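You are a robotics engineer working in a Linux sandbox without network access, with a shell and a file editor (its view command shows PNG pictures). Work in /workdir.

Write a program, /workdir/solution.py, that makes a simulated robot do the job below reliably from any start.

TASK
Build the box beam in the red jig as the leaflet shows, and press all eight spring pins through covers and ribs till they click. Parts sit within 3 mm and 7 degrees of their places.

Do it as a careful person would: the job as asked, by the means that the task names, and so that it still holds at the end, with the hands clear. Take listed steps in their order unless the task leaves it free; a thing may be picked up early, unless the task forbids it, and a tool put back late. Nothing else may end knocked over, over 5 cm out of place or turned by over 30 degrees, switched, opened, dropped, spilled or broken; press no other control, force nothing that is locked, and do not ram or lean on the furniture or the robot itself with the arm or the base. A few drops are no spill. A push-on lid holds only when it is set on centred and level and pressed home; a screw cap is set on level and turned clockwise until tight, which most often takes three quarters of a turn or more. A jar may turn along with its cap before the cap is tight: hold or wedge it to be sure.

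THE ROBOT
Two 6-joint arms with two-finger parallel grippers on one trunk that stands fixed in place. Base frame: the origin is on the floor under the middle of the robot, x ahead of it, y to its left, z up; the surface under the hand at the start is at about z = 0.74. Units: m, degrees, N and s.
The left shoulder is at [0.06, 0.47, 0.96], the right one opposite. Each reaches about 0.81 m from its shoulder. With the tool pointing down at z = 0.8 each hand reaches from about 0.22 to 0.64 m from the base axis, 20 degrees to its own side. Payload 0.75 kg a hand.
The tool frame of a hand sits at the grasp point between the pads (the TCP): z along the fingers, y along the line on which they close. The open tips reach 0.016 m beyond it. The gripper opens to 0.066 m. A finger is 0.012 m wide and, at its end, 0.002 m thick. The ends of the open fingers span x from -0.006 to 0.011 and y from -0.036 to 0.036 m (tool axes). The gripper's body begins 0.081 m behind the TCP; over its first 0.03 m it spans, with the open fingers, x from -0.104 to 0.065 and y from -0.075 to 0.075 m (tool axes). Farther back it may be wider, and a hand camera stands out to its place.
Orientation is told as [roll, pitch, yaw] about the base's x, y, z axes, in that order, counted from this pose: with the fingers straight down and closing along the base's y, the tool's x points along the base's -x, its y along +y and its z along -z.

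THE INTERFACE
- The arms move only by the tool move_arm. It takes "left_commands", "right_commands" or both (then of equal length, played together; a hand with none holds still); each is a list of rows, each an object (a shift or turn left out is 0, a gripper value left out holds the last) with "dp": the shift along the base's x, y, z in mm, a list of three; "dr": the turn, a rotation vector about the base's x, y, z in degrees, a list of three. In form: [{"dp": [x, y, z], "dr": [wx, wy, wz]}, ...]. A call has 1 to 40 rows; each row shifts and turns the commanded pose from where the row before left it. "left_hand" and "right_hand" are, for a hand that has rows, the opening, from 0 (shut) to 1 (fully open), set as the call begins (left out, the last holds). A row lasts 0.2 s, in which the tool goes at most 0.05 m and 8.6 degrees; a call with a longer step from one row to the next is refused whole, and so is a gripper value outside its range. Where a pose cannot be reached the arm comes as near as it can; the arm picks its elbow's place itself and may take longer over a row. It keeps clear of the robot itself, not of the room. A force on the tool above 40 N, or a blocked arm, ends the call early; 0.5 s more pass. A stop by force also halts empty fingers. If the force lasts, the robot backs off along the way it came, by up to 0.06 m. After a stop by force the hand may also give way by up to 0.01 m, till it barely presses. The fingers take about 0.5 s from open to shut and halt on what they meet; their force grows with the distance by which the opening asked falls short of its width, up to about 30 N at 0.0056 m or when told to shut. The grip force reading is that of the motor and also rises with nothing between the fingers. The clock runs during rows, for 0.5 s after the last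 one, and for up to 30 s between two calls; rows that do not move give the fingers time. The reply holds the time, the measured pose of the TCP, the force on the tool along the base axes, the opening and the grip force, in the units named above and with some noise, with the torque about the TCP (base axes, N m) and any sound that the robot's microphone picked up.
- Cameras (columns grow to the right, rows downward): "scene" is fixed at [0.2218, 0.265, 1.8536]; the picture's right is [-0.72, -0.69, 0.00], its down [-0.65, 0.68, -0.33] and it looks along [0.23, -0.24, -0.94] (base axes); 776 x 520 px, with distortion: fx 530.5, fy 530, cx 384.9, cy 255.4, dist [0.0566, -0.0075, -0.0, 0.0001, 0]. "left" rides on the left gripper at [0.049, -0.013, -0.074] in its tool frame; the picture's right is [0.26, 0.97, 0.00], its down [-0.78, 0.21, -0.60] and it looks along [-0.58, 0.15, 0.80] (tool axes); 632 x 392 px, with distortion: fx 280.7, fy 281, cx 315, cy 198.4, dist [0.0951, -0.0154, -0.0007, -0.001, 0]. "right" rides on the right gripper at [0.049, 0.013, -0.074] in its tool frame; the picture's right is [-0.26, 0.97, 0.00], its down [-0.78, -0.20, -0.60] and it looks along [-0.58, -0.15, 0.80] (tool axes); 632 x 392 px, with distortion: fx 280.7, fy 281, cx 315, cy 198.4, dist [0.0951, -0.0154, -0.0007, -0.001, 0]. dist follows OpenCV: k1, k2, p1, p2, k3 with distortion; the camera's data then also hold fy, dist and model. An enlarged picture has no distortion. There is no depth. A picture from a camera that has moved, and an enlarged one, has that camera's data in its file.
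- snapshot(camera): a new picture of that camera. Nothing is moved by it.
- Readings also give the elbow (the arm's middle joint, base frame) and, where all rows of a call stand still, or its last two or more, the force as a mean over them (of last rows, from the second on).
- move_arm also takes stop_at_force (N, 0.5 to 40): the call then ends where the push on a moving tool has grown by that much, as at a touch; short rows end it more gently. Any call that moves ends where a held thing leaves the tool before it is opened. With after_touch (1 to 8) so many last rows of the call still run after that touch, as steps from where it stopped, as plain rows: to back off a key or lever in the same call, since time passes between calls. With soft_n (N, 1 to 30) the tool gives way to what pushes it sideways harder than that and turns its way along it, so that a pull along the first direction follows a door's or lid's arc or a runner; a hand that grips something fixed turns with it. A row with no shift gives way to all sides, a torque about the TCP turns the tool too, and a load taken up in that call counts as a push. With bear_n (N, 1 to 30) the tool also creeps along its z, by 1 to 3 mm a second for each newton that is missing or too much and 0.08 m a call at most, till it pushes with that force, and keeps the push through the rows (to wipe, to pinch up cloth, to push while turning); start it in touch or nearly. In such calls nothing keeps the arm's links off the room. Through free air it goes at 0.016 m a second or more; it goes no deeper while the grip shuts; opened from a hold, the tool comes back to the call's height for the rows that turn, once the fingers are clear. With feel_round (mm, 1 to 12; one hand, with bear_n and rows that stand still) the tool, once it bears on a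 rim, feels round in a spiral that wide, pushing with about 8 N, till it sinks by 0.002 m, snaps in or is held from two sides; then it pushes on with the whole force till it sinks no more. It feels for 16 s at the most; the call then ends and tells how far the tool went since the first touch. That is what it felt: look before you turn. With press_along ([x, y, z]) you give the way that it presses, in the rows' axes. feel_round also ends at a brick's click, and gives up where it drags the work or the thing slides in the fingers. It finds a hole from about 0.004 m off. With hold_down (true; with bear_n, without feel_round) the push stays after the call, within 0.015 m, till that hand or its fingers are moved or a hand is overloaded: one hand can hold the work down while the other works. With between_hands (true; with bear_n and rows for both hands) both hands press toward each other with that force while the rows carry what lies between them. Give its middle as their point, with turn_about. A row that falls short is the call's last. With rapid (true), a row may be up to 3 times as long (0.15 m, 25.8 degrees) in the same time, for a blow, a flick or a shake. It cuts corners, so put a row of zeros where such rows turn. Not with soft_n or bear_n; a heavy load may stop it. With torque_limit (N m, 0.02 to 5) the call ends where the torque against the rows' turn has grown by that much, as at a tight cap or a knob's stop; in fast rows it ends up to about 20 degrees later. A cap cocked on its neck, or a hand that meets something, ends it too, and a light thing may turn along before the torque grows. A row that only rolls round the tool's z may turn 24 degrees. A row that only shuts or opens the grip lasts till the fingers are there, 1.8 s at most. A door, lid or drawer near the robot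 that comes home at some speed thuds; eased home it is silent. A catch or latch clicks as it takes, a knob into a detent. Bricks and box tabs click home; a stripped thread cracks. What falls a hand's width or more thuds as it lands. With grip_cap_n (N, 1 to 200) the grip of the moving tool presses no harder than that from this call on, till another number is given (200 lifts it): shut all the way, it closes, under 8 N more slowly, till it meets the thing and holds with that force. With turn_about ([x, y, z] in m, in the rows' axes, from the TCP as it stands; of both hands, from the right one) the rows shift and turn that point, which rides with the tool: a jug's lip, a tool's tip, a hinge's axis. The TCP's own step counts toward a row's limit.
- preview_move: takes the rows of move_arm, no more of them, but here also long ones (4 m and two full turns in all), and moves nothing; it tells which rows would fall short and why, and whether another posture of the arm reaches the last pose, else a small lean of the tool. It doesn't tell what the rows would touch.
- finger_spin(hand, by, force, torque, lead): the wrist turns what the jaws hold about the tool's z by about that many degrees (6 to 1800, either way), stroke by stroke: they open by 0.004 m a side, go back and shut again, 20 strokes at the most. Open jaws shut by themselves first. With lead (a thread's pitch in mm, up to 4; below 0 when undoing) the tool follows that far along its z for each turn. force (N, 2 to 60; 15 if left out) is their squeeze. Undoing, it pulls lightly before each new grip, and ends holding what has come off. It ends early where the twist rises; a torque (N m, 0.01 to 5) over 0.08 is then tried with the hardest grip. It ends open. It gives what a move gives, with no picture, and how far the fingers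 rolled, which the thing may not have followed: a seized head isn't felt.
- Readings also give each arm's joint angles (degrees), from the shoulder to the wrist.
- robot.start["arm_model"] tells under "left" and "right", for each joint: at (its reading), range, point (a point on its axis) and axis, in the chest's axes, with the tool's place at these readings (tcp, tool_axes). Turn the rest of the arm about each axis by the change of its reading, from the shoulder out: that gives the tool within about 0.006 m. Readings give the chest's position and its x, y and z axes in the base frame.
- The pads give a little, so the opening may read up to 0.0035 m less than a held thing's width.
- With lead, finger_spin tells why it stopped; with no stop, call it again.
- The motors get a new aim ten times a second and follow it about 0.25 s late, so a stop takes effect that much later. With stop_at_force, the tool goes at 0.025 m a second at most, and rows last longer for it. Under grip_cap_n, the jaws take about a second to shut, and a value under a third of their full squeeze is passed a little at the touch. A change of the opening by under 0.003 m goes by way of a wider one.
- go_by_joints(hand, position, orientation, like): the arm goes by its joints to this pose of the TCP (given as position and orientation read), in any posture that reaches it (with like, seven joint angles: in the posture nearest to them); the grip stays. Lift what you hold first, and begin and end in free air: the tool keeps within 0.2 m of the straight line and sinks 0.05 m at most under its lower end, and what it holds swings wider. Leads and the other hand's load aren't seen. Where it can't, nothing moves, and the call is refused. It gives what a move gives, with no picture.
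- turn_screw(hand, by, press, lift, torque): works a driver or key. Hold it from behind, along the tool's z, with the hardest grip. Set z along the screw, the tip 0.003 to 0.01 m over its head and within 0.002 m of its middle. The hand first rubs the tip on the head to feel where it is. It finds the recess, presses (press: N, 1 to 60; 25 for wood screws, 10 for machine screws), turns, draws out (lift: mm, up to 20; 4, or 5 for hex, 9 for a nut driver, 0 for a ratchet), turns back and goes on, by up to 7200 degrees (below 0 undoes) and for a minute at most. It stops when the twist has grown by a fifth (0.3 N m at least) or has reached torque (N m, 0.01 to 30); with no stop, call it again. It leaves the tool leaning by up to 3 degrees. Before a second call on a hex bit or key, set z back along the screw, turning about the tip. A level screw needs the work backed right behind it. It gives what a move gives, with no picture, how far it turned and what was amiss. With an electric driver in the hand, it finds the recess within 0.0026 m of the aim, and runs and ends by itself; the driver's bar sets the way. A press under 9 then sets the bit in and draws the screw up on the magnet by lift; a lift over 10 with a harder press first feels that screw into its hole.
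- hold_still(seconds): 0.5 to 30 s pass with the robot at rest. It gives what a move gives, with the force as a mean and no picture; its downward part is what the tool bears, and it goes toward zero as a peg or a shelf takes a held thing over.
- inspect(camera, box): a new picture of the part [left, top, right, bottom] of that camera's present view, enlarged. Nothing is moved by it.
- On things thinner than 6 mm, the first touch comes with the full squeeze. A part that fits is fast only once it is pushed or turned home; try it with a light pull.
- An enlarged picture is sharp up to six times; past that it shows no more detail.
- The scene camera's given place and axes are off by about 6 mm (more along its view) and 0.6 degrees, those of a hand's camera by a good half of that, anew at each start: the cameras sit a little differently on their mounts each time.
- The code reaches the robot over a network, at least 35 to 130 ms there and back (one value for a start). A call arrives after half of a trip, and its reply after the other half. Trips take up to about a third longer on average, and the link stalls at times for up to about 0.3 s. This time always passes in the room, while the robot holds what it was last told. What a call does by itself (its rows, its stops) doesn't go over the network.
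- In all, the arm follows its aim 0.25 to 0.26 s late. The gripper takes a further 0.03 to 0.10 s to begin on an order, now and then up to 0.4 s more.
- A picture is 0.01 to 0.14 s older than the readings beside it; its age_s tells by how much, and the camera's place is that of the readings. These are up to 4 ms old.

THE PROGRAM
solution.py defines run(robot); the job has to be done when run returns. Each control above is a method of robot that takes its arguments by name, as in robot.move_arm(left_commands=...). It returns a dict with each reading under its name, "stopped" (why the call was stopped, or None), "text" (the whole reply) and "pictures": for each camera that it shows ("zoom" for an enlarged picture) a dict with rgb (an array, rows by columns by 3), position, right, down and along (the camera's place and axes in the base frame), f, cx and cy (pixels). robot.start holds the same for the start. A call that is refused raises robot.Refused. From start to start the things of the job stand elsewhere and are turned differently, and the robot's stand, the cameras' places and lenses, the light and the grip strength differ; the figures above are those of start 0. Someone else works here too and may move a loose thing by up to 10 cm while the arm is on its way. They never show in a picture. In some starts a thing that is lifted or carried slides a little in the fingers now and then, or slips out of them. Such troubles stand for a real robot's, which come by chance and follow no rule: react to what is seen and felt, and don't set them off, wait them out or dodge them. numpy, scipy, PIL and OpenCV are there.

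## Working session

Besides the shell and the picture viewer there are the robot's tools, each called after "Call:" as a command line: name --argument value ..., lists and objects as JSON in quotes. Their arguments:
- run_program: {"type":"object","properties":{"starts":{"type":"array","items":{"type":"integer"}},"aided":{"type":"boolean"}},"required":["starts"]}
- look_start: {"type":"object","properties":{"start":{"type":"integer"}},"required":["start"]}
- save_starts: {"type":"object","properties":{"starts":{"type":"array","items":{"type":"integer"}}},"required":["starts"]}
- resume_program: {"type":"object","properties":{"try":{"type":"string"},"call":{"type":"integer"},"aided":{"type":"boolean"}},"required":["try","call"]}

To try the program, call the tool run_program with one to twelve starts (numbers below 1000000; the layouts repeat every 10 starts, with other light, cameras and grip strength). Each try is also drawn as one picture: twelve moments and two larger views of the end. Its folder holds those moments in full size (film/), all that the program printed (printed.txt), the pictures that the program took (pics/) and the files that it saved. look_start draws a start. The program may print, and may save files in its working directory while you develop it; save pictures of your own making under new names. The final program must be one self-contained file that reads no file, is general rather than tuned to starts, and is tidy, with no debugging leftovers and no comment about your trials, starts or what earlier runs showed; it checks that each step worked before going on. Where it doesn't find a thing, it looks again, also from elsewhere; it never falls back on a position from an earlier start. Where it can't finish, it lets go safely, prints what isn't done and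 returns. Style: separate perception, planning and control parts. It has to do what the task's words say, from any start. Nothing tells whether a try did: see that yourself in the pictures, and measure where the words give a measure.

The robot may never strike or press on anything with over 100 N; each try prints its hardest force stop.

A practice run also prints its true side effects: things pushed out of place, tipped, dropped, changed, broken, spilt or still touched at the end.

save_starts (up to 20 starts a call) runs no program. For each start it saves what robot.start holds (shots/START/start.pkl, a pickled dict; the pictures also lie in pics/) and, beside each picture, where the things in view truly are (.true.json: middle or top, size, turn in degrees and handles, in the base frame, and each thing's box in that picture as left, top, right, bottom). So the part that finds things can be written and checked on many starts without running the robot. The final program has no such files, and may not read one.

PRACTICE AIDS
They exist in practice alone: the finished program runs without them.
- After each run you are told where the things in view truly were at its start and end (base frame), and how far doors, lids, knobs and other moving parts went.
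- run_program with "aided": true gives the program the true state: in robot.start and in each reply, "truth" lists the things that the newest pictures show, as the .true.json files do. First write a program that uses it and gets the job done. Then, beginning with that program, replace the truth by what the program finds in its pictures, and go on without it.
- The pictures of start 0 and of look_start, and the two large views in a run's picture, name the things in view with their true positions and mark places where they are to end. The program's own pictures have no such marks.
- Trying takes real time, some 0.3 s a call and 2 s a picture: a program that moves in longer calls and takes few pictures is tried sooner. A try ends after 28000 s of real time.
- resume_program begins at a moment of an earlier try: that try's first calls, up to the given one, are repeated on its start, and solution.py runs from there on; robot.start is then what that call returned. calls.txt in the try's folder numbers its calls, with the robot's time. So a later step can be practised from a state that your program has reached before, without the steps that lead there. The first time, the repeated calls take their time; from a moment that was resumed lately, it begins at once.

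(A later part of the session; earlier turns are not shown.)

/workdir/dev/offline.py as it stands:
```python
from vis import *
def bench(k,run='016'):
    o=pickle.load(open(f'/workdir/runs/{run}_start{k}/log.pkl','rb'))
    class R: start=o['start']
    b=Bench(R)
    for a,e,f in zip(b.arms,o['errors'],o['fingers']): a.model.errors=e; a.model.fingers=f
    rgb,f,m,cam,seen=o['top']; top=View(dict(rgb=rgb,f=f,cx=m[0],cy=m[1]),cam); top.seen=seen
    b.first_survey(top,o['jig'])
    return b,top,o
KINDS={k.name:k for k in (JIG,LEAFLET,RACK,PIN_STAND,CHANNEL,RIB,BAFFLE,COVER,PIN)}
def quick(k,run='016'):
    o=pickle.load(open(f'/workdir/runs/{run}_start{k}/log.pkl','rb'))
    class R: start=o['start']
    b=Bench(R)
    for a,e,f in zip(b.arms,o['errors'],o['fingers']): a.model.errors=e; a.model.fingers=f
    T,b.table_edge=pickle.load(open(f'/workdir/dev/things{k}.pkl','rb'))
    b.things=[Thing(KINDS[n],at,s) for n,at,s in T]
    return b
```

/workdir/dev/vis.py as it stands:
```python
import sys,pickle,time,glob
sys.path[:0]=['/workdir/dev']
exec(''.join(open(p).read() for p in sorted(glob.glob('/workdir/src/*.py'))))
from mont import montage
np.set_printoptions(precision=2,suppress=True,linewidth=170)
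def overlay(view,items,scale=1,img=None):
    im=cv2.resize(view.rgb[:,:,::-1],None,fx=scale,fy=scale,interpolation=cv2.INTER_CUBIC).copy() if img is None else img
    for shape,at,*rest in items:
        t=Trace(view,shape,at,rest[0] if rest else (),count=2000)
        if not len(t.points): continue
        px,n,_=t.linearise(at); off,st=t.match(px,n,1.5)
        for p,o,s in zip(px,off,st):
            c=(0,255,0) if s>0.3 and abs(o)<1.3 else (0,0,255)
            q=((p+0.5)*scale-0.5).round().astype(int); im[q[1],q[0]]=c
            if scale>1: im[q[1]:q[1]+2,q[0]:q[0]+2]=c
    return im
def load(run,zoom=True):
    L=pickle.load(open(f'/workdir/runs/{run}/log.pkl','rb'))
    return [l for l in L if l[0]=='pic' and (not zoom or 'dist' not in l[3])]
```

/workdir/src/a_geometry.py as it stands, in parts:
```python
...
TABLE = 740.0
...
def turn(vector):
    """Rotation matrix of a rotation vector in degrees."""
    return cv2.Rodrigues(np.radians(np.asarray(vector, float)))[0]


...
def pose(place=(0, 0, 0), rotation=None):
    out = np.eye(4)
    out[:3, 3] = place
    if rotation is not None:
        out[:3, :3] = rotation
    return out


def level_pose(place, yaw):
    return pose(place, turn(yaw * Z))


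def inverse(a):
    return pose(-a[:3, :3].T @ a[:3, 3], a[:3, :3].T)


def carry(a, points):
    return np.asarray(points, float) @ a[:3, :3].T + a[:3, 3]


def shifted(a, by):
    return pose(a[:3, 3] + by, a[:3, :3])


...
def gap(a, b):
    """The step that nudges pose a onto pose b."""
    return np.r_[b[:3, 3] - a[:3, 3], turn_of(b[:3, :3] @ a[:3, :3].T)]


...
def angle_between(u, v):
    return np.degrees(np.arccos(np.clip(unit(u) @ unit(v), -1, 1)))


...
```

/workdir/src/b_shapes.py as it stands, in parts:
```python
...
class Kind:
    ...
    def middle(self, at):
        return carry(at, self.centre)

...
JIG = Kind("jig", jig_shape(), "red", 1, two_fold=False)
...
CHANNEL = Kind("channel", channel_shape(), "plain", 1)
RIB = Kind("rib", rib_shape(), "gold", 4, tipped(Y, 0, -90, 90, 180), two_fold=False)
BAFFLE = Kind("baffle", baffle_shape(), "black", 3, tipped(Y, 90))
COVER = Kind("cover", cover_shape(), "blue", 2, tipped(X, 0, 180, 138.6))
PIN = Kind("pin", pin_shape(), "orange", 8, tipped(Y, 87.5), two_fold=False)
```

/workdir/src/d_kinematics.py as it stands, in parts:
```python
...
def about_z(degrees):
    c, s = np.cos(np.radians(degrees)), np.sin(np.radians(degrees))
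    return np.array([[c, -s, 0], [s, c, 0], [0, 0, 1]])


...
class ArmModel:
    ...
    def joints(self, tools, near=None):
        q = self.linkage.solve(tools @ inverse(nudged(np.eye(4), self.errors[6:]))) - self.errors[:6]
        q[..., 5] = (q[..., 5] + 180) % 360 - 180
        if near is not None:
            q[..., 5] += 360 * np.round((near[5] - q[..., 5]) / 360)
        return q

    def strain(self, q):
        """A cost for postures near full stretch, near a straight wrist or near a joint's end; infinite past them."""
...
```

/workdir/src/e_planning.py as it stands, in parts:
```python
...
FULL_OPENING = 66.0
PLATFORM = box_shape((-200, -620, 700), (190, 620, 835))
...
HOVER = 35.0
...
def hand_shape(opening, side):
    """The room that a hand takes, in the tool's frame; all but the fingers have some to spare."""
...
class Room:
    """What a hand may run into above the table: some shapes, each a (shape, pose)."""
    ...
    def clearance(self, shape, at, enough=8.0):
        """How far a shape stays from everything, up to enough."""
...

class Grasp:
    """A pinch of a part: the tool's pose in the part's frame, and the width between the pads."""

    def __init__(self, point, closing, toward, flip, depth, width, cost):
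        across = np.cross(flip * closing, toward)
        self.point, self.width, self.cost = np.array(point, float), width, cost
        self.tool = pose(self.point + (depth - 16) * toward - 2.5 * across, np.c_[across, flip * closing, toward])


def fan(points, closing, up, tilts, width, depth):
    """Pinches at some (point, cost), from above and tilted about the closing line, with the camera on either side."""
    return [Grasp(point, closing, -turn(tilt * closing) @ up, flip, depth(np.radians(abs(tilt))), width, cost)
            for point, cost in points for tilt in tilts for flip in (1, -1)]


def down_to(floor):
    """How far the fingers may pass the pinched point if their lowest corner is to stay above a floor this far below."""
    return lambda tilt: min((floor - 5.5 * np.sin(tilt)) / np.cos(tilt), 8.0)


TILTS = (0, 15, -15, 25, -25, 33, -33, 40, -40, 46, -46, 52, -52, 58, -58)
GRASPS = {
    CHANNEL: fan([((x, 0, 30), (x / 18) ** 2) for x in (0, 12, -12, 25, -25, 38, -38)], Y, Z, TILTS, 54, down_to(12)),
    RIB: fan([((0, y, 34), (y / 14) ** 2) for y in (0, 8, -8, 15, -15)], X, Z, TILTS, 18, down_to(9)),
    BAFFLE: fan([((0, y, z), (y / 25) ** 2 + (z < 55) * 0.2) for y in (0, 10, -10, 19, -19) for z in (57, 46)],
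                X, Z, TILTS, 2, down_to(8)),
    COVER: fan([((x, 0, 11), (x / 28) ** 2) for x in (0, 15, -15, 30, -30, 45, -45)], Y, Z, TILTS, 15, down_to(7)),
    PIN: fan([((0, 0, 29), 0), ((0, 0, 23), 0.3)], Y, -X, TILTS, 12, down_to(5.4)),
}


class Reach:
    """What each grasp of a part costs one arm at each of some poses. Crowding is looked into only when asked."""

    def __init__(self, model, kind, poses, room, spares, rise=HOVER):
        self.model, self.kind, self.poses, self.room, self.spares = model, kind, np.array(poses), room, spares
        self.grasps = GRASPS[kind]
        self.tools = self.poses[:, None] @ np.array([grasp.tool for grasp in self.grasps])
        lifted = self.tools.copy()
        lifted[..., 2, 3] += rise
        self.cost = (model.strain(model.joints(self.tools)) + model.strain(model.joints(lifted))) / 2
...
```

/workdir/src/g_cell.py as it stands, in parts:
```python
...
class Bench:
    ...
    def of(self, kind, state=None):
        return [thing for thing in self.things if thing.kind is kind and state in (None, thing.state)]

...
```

```bash
cd /workdir; python3 - <<'E'
p='/workdir/src/e_planning.py'; s=open(p).read()
a=s.index('class Grasp:')
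s=s[:a]+'''class Grasp:
    """A pinch of a part: the tool's pose in the part's frame, the pinched point and the width between the pads.

    A grasp that isn't fine only serves to move the part to another place on the table.
    """

    def __init__(self, tool, point, width, cost=0.0, fine=True):
        self.tool, self.point, self.width, self.cost, self.fine = tool, np.array(point, float), width, cost, fine


TILTS = (0, 15, -15, 25, -25, 32, -32, 37, -37, 42, -42, 47, -47, 52, -52, 58, -58)


def fan(points, closing, up, width, floor, fine=True):
    """Pinches at some (point, cost), from above and tilted about the closing line, with the camera on either side.

    The fingers pass the point as far as they can while their lowest corner sinks no more than floor below it.
    """
    grasps = []
    for (point, cost), tilt, flip in itertools.product(points, TILTS, (1, -1)):
        toward, slope = -turn(tilt * closing) @ up, np.radians(abs(tilt))
        across = np.cross(flip * closing, toward)
        depth = min((floor - 5.5 * np.sin(slope)) / np.cos(slope), 8.0)
        tool = pose(point + (depth - 16) * toward - 2.5 * across, np.c_[across, flip * closing, toward])
        grasps.append(Grasp(tool, point, width, cost, fine))
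    return grasps


GRASPS = {
    CHANNEL: fan([((x, 0, 30), (x / 18) ** 2) for x in (0, 12, -12, 25, -25, 38, -38)], Y, Z, 54, 12),
    RIB: fan([((0, y, 34), (y / 14) ** 2) for y in (0, 8, -8, 15, -15)], X, Z, 18, 9)
    + fan([((-8, 0, 34), 3)], Y, Z, 60, 9, fine=False),
    BAFFLE: fan([((0, y, z), (y / 25) ** 2 + (z < 55) * 0.2) for y in (0, 10, -10, 19, -19) for z in (57, 46)], X, Z, 2, 8),
    COVER: fan([((x, 0, 11), (x / 28) ** 2) for x in (0, 15, -15, 30, -30, 45, -45)], Y, Z, 15, 7),
    PIN: fan([((0, 0, 29), 0), ((0, 0, 23), 0.3)], Y, -X, 12, 5.4)
    + fan([((0, 0, 22.5), 5)], Z, -X, 45, 4.4, fine=False),
}
SKEWS = {RIB: (15, 30), COVER: (12, 24, 36), PIN: (12, 24, 36, 48, 58)}


class Reach:
    """What each grasp of a part costs one arm at each of some poses. Crowding is looked into only when asked.

    With skews there is one pose, and the hand comes turned about the upright by each of these angles;
    the closing fingers then turn the part square.
    """

    def __init__(self, model, kind, grasps, poses, room, spares, rise=HOVER, skews=(0,)):
        self.model, self.kind, self.grasps, self.room, self.spares = model, kind, grasps, room, spares
        self.poses, self.skews = np.repeat(poses, len(skews), 0), np.tile(skews, len(poses))
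        self.tools = self.poses[:, None] @ np.array([grasp.tool for grasp in grasps])
        pivots = carry(poses[0], [grasp.point for grasp in grasps])
        for place in np.flatnonzero(self.skews):
            self.tools[place] = [pose(pivot, about_z(self.skews[place])) @ shifted(tool, -pivot)
                                 for pivot, tool in zip(pivots, self.tools[place])]
        lifted = self.tools.copy()
        lifted[..., 2, 3] += rise
        self.cost = (model.strain(model.joints(self.tools)) + model.strain(model.joints(lifted))) / 2
        self.cost += ((self.skews != 0) + (self.skews / 22) ** 2)[:, None]
        self.cost += (np.maximum(np.degrees(np.arccos(-self.tools[..., 2, 2].clip(-1, 1))) - 52, 0) / 8) ** 2
        corners = hand_shape(grasps[0].width, model.side).corners()
        self.cost[(self.tools[..., 2, :3] @ corners.T).min(-1) + self.tools[..., 2, 3] < TABLE + 0.3] = np.inf
        self.own = np.array([grasp.cost for grasp in grasps])
        self.openings = {}

    def only_fine(self):
        return np.where([grasp.fine for grasp in self.grasps], 0, np.inf)

    def check(self, place, index):
        """Adds the cost of crowding and picks the opening; tells whether that had been done before."""
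        if (place, index) in self.openings:
            return True
        own, tool, choices = Room([(self.kind.shape, self.poses[place])]), self.tools[place, index], []
        for rank, spare in enumerate(self.spares if not self.skews[place] else (26, 38, 54)):
            opening = min(self.grasps[index].width + spare, FULL_OPENING)
            hand, least = hand_shape(opening, self.model.side), 5.0
            for rise in (0, 10, 24):
                least = min(least, self.room.clearance(hand, shifted(tool, rise * Z), 5.0))
                if least < 0.2 or own.clearance(hand, shifted(tool, rise * Z), 3.0) < (3 if self.skews[place] else 0.8):
                    break
            else:
                choices.append((0.3 * rank + ((5 - least) / 3) ** 2, opening))
                if least >= 5:
                    break
        if choices and self.skews[place]:
            squared = tool @ inverse(self.grasps[index].tool)
            choices = choices if self.room.clearance(self.kind.shape, squared, 1.0) > 0 else []
        crowding, self.openings[place, index] = min(choices, default=(np.inf, None))
        self.cost[place, index] += crowding
        return False

    def check_best(self, index):
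        return self.check(self.cost[:, index].argmin(), index)


class Move:
    """One carry of a part: who takes it and how, and where it goes: to its goal, onto the table, or to the other hand."""

    def __init__(self, cost, source, index, destination, final=False, taker=None):
        place = source.cost[:, index].argmin()
        self.cost, self.side, self.grasp = cost, source.model.side, source.grasps[index]
        self.approach = inverse(source.poses[place]) @ source.tools[place, index]
        self.opening, self.destination, self.final, self.taker = source.openings[place, index], destination, final, taker

    def rank(self):
        return self.cost - 2.5 * self.final


def direct_move(source, goal):
    while True:
        total = source.cost.min(0) + goal.cost.min(0) + source.own + source.only_fine()
        total += np.where(source.skews[source.cost.argmin(0)] != 0, 3, 0)
        index = total.argmin()
        if not np.isfinite(total[index]):
            return None
        if source.check_best(index) and goal.check_best(index):
            return Move(total[index], source, index, goal.poses[goal.cost[:, index].argmin()], final=True)


def staged_move(source, put, take, goal, spot_costs, limit):
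    """Sets the part down where an arm can take it again in a grasp that suits the goal."""
    while True:
        taking, ending = source.cost.min(0) + source.own / 2, goal.cost.min(0) + goal.own + goal.only_fine()
        first, second = taking + put.cost, take.cost + ending
        total = first.min(1) + second.min(1) + spot_costs
        spot = total.argmin()
        if not total[spot] < limit:
            return None
        one, two = first[spot].argmin(), second[spot].argmin()
        if source.check_best(one) and goal.check_best(two) and put.check(spot, one) and take.check(spot, two):
            return Move(total[spot], source, one, put.poses[spot])


def handed_move(source, give, take, goal, limit):
    """Holds the part out so that the other hand can take it in a grasp that suits the goal."""
    meeting = np.full((len(give.grasps), len(take.grasps)), np.inf)
    for giving, taking in zip(give.cost, take.cost):
        meeting = np.minimum(meeting, giving[:, None] + taking)
    meeting[give.tools[0, :, :3, 2] @ take.tools[0, :, :3, 2].T > 0.3] = np.inf
    tried = set()
    while True:
        total = meeting + (source.cost.min(0) + source.own / 2)[:, None] + goal.cost.min(0) + goal.own + goal.only_fine()
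        one, two = np.unravel_index(total.argmin(), total.shape)
        if not total[one, two] < limit:
            return None
        if not (source.check_best(one) and goal.check_best(two)):
            continue
        spot = (give.cost[:, one] + take.cost[:, two]).argmin()
        opening = min(take.grasps[two].width + 16, FULL_OPENING)
        if (one, two) in tried:
            taking = Reach(take.model, take.kind, [take.grasps[two]], [take.poses[spot]], take.room, (16,))
            taking.openings[0, 0] = opening
            return Move(total[one, two], source, one, give.poses[spot], taker=Move(0, taking, 0, None))
        giver = Room([(hand_shape(min(give.grasps[one].width + 16, FULL_OPENING), give.model.side), give.tools[spot, one])])
        hand = hand_shape(opening, take.model.side)
        least = min(giver.clearance(hand, shifted(take.tools[spot, two], rise * Z), 12) for rise in (0, 15, -15, 35, -35))
        meeting[one, two] += ((12 - least) / 6) ** 2 if least > 5 else np.inf
        tried.add((one, two))


def table_spots(kind, room, table_edge):
    """Poses in which a part can be set down on free table, and a cost for being near other things."""
    radius = np.linalg.norm(carry(kind.rests[0], kind.shape.corners())[:, :2], axis=1).max()
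    places = np.array([(x, y) for x in np.arange(table_edge + radius + 15, 520, 22) for y in range(-396, 397, 22)])
    free = np.full(len(places), 200.0)
    for shape, _, _, corners in room.things:
        if shape is not PLATFORM:
            outline = cv2.convexHull(corners[:, :2].astype(np.float32))
            free = np.minimum(free, [-cv2.pointPolygonTest(outline, tuple(place), True) for place in places])
    costs = (np.maximum(radius + 45 - free, 0) / 30) ** 2 + (places[:, 0] < table_edge + radius + 30) * 0.2
    chosen = []
    for k in np.argsort(costs + np.abs(places[:, 1]) / 300):
        if free[k] > 0.7 * radius + 12 and all(np.linalg.norm(places[k] - places[j]) > 30 for j in chosen):
            chosen.append(k)
    spots = [(level_pose((*places[k], TABLE), yaw) @ kind.rests[0], costs[k], free[k] > radius + 10)
             for k in chosen[:36] for yaw in range(0, 360 // len(kind.twins), 18)]
    spots = [(at, cost) for at, cost, roomy in spots if roomy or room.clearance(kind.shape, at, 10) >= 10]
    return [at for at, _ in spots], np.array([cost for _, cost in spots])


class Goal:
    """A part's place in the beam: the poses that fill it, and how far above them the part first meets the rest."""

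    def __init__(self, kind, in_channel, rise):
        self.kind, self.in_channel, self.rise = kind, in_channel, rise

    def poses(self, channel):
        turns = [level_pose((0, 0, 0), yaw) for yaw in range(0, 360, 12)] if self.kind is PIN else self.kind.twins
        return [channel @ self.in_channel @ twin for twin in turns]


class Planner:
    """Finds the first carry of the cheapest way that takes a part to its goal."""

    def __init__(self, models, goal, channel, room, table_edge, later_room=None):
        self.models, self.goal, self.kind, self.room, self.table_edge = models, goal, goal.kind, room, table_edge
        self.poses, self.later_room = goal.poses(channel), later_room or room
        self.ends = [self.end(model, GRASPS[self.kind]) for model in models]

    def end(self, model, grasps):
        return Reach(model, self.kind, grasps, self.poses, self.later_room, (4,), self.goal.rise + 12)

    def sources(self, at):
        skews = [0] + [sign * skew for skew in SKEWS.get(self.kind, ()) for sign in (1, -1)]
        return [Reach(model, self.kind, GRASPS[self.kind], [at], self.room, (20, 12, 7), skews=skews) for model in self.models]

    def from_table(self, at, direct=True):
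        sources = self.sources(at)
        return self.best(sources, list(filter(None, map(direct_move, sources, self.ends))) if direct else [])

    def from_hand(self, model, grasp, direct=True):
        source = Reach(model, self.kind, [grasp], self.poses[:1], self.room, (4,))
        source.cost[:], source.openings[0, 0] = 0, None
        move = direct and direct_move(source, self.end(model, [grasp]))
        return move if move and move.cost < 8 else self.best([source], [move] if move else [])

    def best(self, sources, moves):
        def limit():
            return min([move.rank() for move in moves], default=60)

        if limit() > 0.3:
            if self.kind is BAFFLE:
                poses = [pose((x, y, 890), about_z(yaw)) for x in (330, 400) for y in (-60, 0, 60) for yaw in range(0, 360, 30)]
                room, later_room = Room([]), Room([])
            else:
                room, later_room = self.room, self.later_room
                poses, costs = table_spots(self.kind, later_room, self.table_edge)
            ends = [(Reach(end.model, self.kind, end.grasps, poses, later_room, (20,)), end)
                    for end in self.ends if poses and np.isfinite(end.cost).any()]
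            for source in sources:
                if not (ends and np.isfinite(source.cost).any()):
                    continue
                put = Reach(source.model, self.kind, source.grasps, poses, room, (20,))
                for take, end in ends:
                    if self.kind is not BAFFLE:
                        moves += filter(None, [staged_move(source, put, take, end, costs, limit())])
                    elif take.model is not source.model:
                        moves += filter(None, [handed_move(source, put, take, end, limit())])
        return min(moves, key=Move.rank, default=None)
'''
open(p,'w').write(s)
E
cat > /tmp/p.py <<'E'
import sys; sys.path.insert(0,'/workdir/dev')
from offline import *
def desc(m,at,ap=True):
    t=at@(m.approach if ap else m.grasp.tool)
    return '%s t%.0f%s o%.0f w%.0f sk%.0f'%(m.side[0],angle_between(t[:3,2],-Z),'H' if t[2,0]>0 else 'L',m.opening,m.grasp.width,np.linalg.norm(gap(m.approach,m.grasp.tool)[3:]))
GOALS=[Goal(CHANNEL,np.eye(4),13)]+[Goal(RIB,level_pose((x,0,2),yaw),44) for x,yaw in((33,0),(95,180),(-33,180),(-95,0))]
GOALS+=[Goal(BAFFLE,pose((x,0,2)),44) for x in (128,0,-128)]+[Goal(COVER,pose((x,0,40)),28) for x in(64,-64)]
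GOALS+=[Goal(PIN,pose((s*x,y,35)),7) for s in(1,-1) for x in (94,34) for y in(-16.5,16.5)]
for k in map(int,sys.argv[1:]):
    b=quick(k); C=b.of(JIG)[0].at@pose((0,0,10)); models=[a.model for a in b.arms]
    print('layout',k)
    for th in b.things:
        if th.state!='loose' or th.kind in(CHANNEL,BAFFLE): continue
        g=[g for g in GOALS if g.kind is th.kind][0]; n=GOALS.index(g)
        built=[(x.kind.shape,C@x.in_channel) for x in GOALS[:n+1] if x is not g]
        fixed=[(t.kind.shape,t.at) for t in b.things if t.state=='fixed']+[(PLATFORM,np.eye(4))]
        def pickcost(room):
            best=np.inf
            for s in Planner(models,g,C,room,b.table_edge).sources(th.at):
                while True:
                    tot=s.cost.min(0)+s.own/2; i=tot.argmin()
                    if not np.isfinite(tot[i]): break
                    if s.check_best(i):
                        if tot[i]<best: best=tot[i]; d=desc(Move(0,s,i,None),th.at)
                        break
            return '%.1f %s'%(best,d) if np.isfinite(best) else 'NONE',best
        t0=time.time(); late,c=pickcost(Room(fixed+built))
        if c>2: print('  %.1fs %s (%.0f,%.0f) late: %s | now: %s | alone: %s'%(time.time()-t0,th.kind.name,*th.kind.middle(th.at)[:2],late,pickcost(b.room(th))[0],pickcost(Room(fixed))[0]))
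E
python3 /tmp/p.py 0 1 2 3 4 5 6 7 8 9
```

```text
layout 0
  0.1s pin (639,-222) late: 4.2 r t25L o66 w45 sk12 | now: 4.2 r t25L o66 w45 sk12 | alone: 4.2 r t25L o66 w45 sk12
  0.0s pin (636,48) late: NONE | now: NONE | alone: NONE
layout 1
  0.1s cover (627,-81) late: NONE | now: NONE | alone: NONE
  0.2s pin (438,-112) late: 2.3 r t22L o19 w12 sk0 | now: 2.3 r t22L o19 w12 sk0 | alone: 2.3 r t22L o19 w12 sk0
  0.2s pin (526,-186) late: 5.4 r t15H o66 w45 sk12 | now: 5.0 r t15L o66 w45 sk12 | alone: 5.0 r t15L o66 w45 sk12
layout 2
  0.0s pin (689,-267) late: 2.7 r t32L o65 w45 sk0 | now: 2.7 r t32L o65 w45 sk0 | alone: 2.7 r t32L o65 w45 sk0
  0.1s pin (603,-72) late: NONE | now: 2.8 r t32L o65 w45 sk0 | alone: 2.8 r t32L o65 w45 sk0
  0.2s pin (583,-354) late: NONE | now: NONE | alone: NONE
layout 3
layout 4
  0.1s pin (510,-411) late: 2.6 r t52L o65 w45 sk0 | now: 2.6 r t52L o65 w45 sk0 | alone: 2.6 r t52L o65 w45 sk0
layout 5
  0.1s pin (629,81) late: NONE | now: 3.0 l t37L o65 w45 sk0 | alone: 3.0 l t37L o65 w45 sk0
  0.1s pin (630,-65) late: NONE | now: 4.7 r t37L o66 w45 sk12 | alone: 4.7 r t37L o66 w45 sk12
  0.0s pin (675,-134) late: 3.1 r t45L o38 w12 sk24 | now: 3.1 r t45L o38 w12 sk24 | alone: 3.1 r t45L o38 w12 sk24
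  0.1s pin (489,-142) late: 2.5 r t15H o65 w45 sk0 | now: 2.5 r t15H o65 w45 sk0 | alone: 2.5 r t15H o65 w45 sk0
layout 6
  0.0s pin (677,-291) late: 2.2 r t40L o38 w12 sk12 | now: 2.2 r t40L o38 w12 sk12 | alone: 2.2 r t40L o38 w12 sk12
  0.1s pin (623,50) late: NONE | now: 5.7 l t42L o65 w45 sk0 | alone: 5.7 l t42L o65 w45 sk0
  0.2s pin (485,88) late: 4.0 l t52L o66 w45 sk12 | now: 5.1 l t15H o66 w45 sk12 | alone: 4.0 l t49L o19 w12 sk0
layout 7
  0.0s pin (789,-427) late: NONE | now: NONE | alone: NONE
  0.0s pin (715,-304) late: 2.8 r t32L o65 w45 sk0 | now: 2.8 r t32L o65 w45 sk0 | alone: 2.8 r t32L o65 w45 sk0
layout 8
  0.0s pin (643,-52) late: NONE | now: 8.0 r t42L o66 w45 sk36 | alone: 8.0 r t42L o66 w45 sk36
  0.1s pin (645,-298) late: 6.2 r t15L o66 w45 sk36 | now: 6.2 r t15L o66 w45 sk36 | alone: 6.2 r t15L o66 w45 sk36
  0.1s pin (655,-125) late: 3.3 r t40L o38 w12 sk12 | now: 0.7 r t35L o32 w12 sk0 | alone: 0.7 r t35L o32 w12 sk0
layout 9
  0.0s rib (709,130) late: 4.7 l t52L o44 w18 sk30 | now: 4.7 l t52L o44 w18 sk30 | alone: 4.7 l t52L o44 w18 sk30
  0.1s pin (647,-231) late: 2.7 r t28L o38 w12 sk24 | now: 2.7 r t28L o38 w12 sk24 | alone: 2.7 r t28L o38 w12 sk24
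  0.2s pin (493,-46) late: 5.3 r t52L o57 w45 sk0 | now: NONE | alone: 5.3 r t52L o57 w45 sk0
  0.0s pin (646,-64) late: NONE | now: 5.5 r t45L o38 w12 sk24 | alone: 5.5 r t45L o38 w12 sk24
```

```bash
cd /workdir && ls -la . src dev && wc -l src/*.py
```

```text
.:
total 112
drwxr-xr-x  8 agent agent  4096 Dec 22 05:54 .
drwxr-xr-x 22 root  root   4096 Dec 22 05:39 ..
drwxr-xr-x  2 agent agent  4096 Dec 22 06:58 dev
drwxr-xr-x  2 agent agent  4096 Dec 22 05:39 pics
drwxr-xr-x 42 agent agent  4096 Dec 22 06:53 runs
drwxr-xr-x 12 agent agent  4096 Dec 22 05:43 shots
-rw-r--r--  1 agent agent 76382 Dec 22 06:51 solution.py
drwxr-xr-x  2 agent agent  4096 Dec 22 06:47 src
drwxr-xr-x  3 agent agent  4096 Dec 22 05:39 start0

dev:
total 92
drwxr-xr-x 2 agent agent 4096 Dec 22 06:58 .
drwxr-xr-x 8 agent agent 4096 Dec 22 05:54 ..
-rw-r--r-- 1 agent agent 1971 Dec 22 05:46 base0.py
-rw-r--r-- 1 agent agent 2279 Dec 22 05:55 base1.py
-rw-r--r-- 1 agent agent  266 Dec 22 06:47 build.py
-rw-r--r-- 1 agent agent 2021 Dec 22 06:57 caldims.py
-rw-r--r-- 1 agent agent  958 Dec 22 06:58 check_survey.py
-rw-r--r-- 1 agent agent  700 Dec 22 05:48 mont.py
-rw-r--r-- 1 agent agent  846 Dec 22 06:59 offline.py
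-rw-r--r-- 1 agent agent 1560 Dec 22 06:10 params.json
-rw-r--r-- 1 agent agent 4419 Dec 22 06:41 pmodels.py
-rw-r--r-- 1 agent agent 3908 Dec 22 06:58 things0.pkl
-rw-r--r-- 1 agent agent 3908 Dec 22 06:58 things1.pkl
-rw-r--r-- 1 agent agent 3908 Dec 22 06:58 things2.pkl
-rw-r--r-- 1 agent agent 3742 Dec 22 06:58 things3.pkl
-rw-r--r-- 1 agent agent 3908 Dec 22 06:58 things4.pkl
-rw-r--r-- 1 agent agent 3908 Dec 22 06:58 things5.pkl
-rw-r--r-- 1 agent agent 3908 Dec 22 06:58 things6.pkl
-rw-r--r-- 1 agent agent 3908 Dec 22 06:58 things7.pkl
-rw-r--r-- 1 agent agent 3908 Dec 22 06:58 things8.pkl
-rw-r--r-- 1 agent agent 3908 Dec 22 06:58 things9.pkl
-rw-r--r-- 1 agent agent  984 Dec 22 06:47 vis.py

src:
total 104
drwxr-xr-x 2 agent agent  4096 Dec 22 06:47 .
drwxr-xr-x 8 agent agent  4096 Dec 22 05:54 ..
-rw-r--r-- 1 agent agent  7706 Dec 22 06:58 a_geometry.py
-rw-r--r-- 1 agent agent  7377 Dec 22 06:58 b_shapes.py
-rw-r--r-- 1 agent agent 13712 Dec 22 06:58 c1_fitting.py
-rw-r--r-- 1 agent agent  9471 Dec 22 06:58 c2_survey.py
-rw-r--r-- 1 agent agent  9024 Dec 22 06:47 d_kinematics.py
-rw-r--r-- 1 agent agent 18252 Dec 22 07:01 e_planning.py
-rw-r--r-- 1 agent agent  9622 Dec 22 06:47 f_arm.py
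-rw-r--r-- 1 agent agent  6550 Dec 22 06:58 g_cell.py
  203 src/a_geometry.py
  167 src/b_shapes.py
  247 src/c1_fitting.py
  160 src/c2_survey.py
  174 src/d_kinematics.py
  339 src/e_planning.py
  178 src/f_arm.py
  122 src/g_cell.py
 1590 total
```

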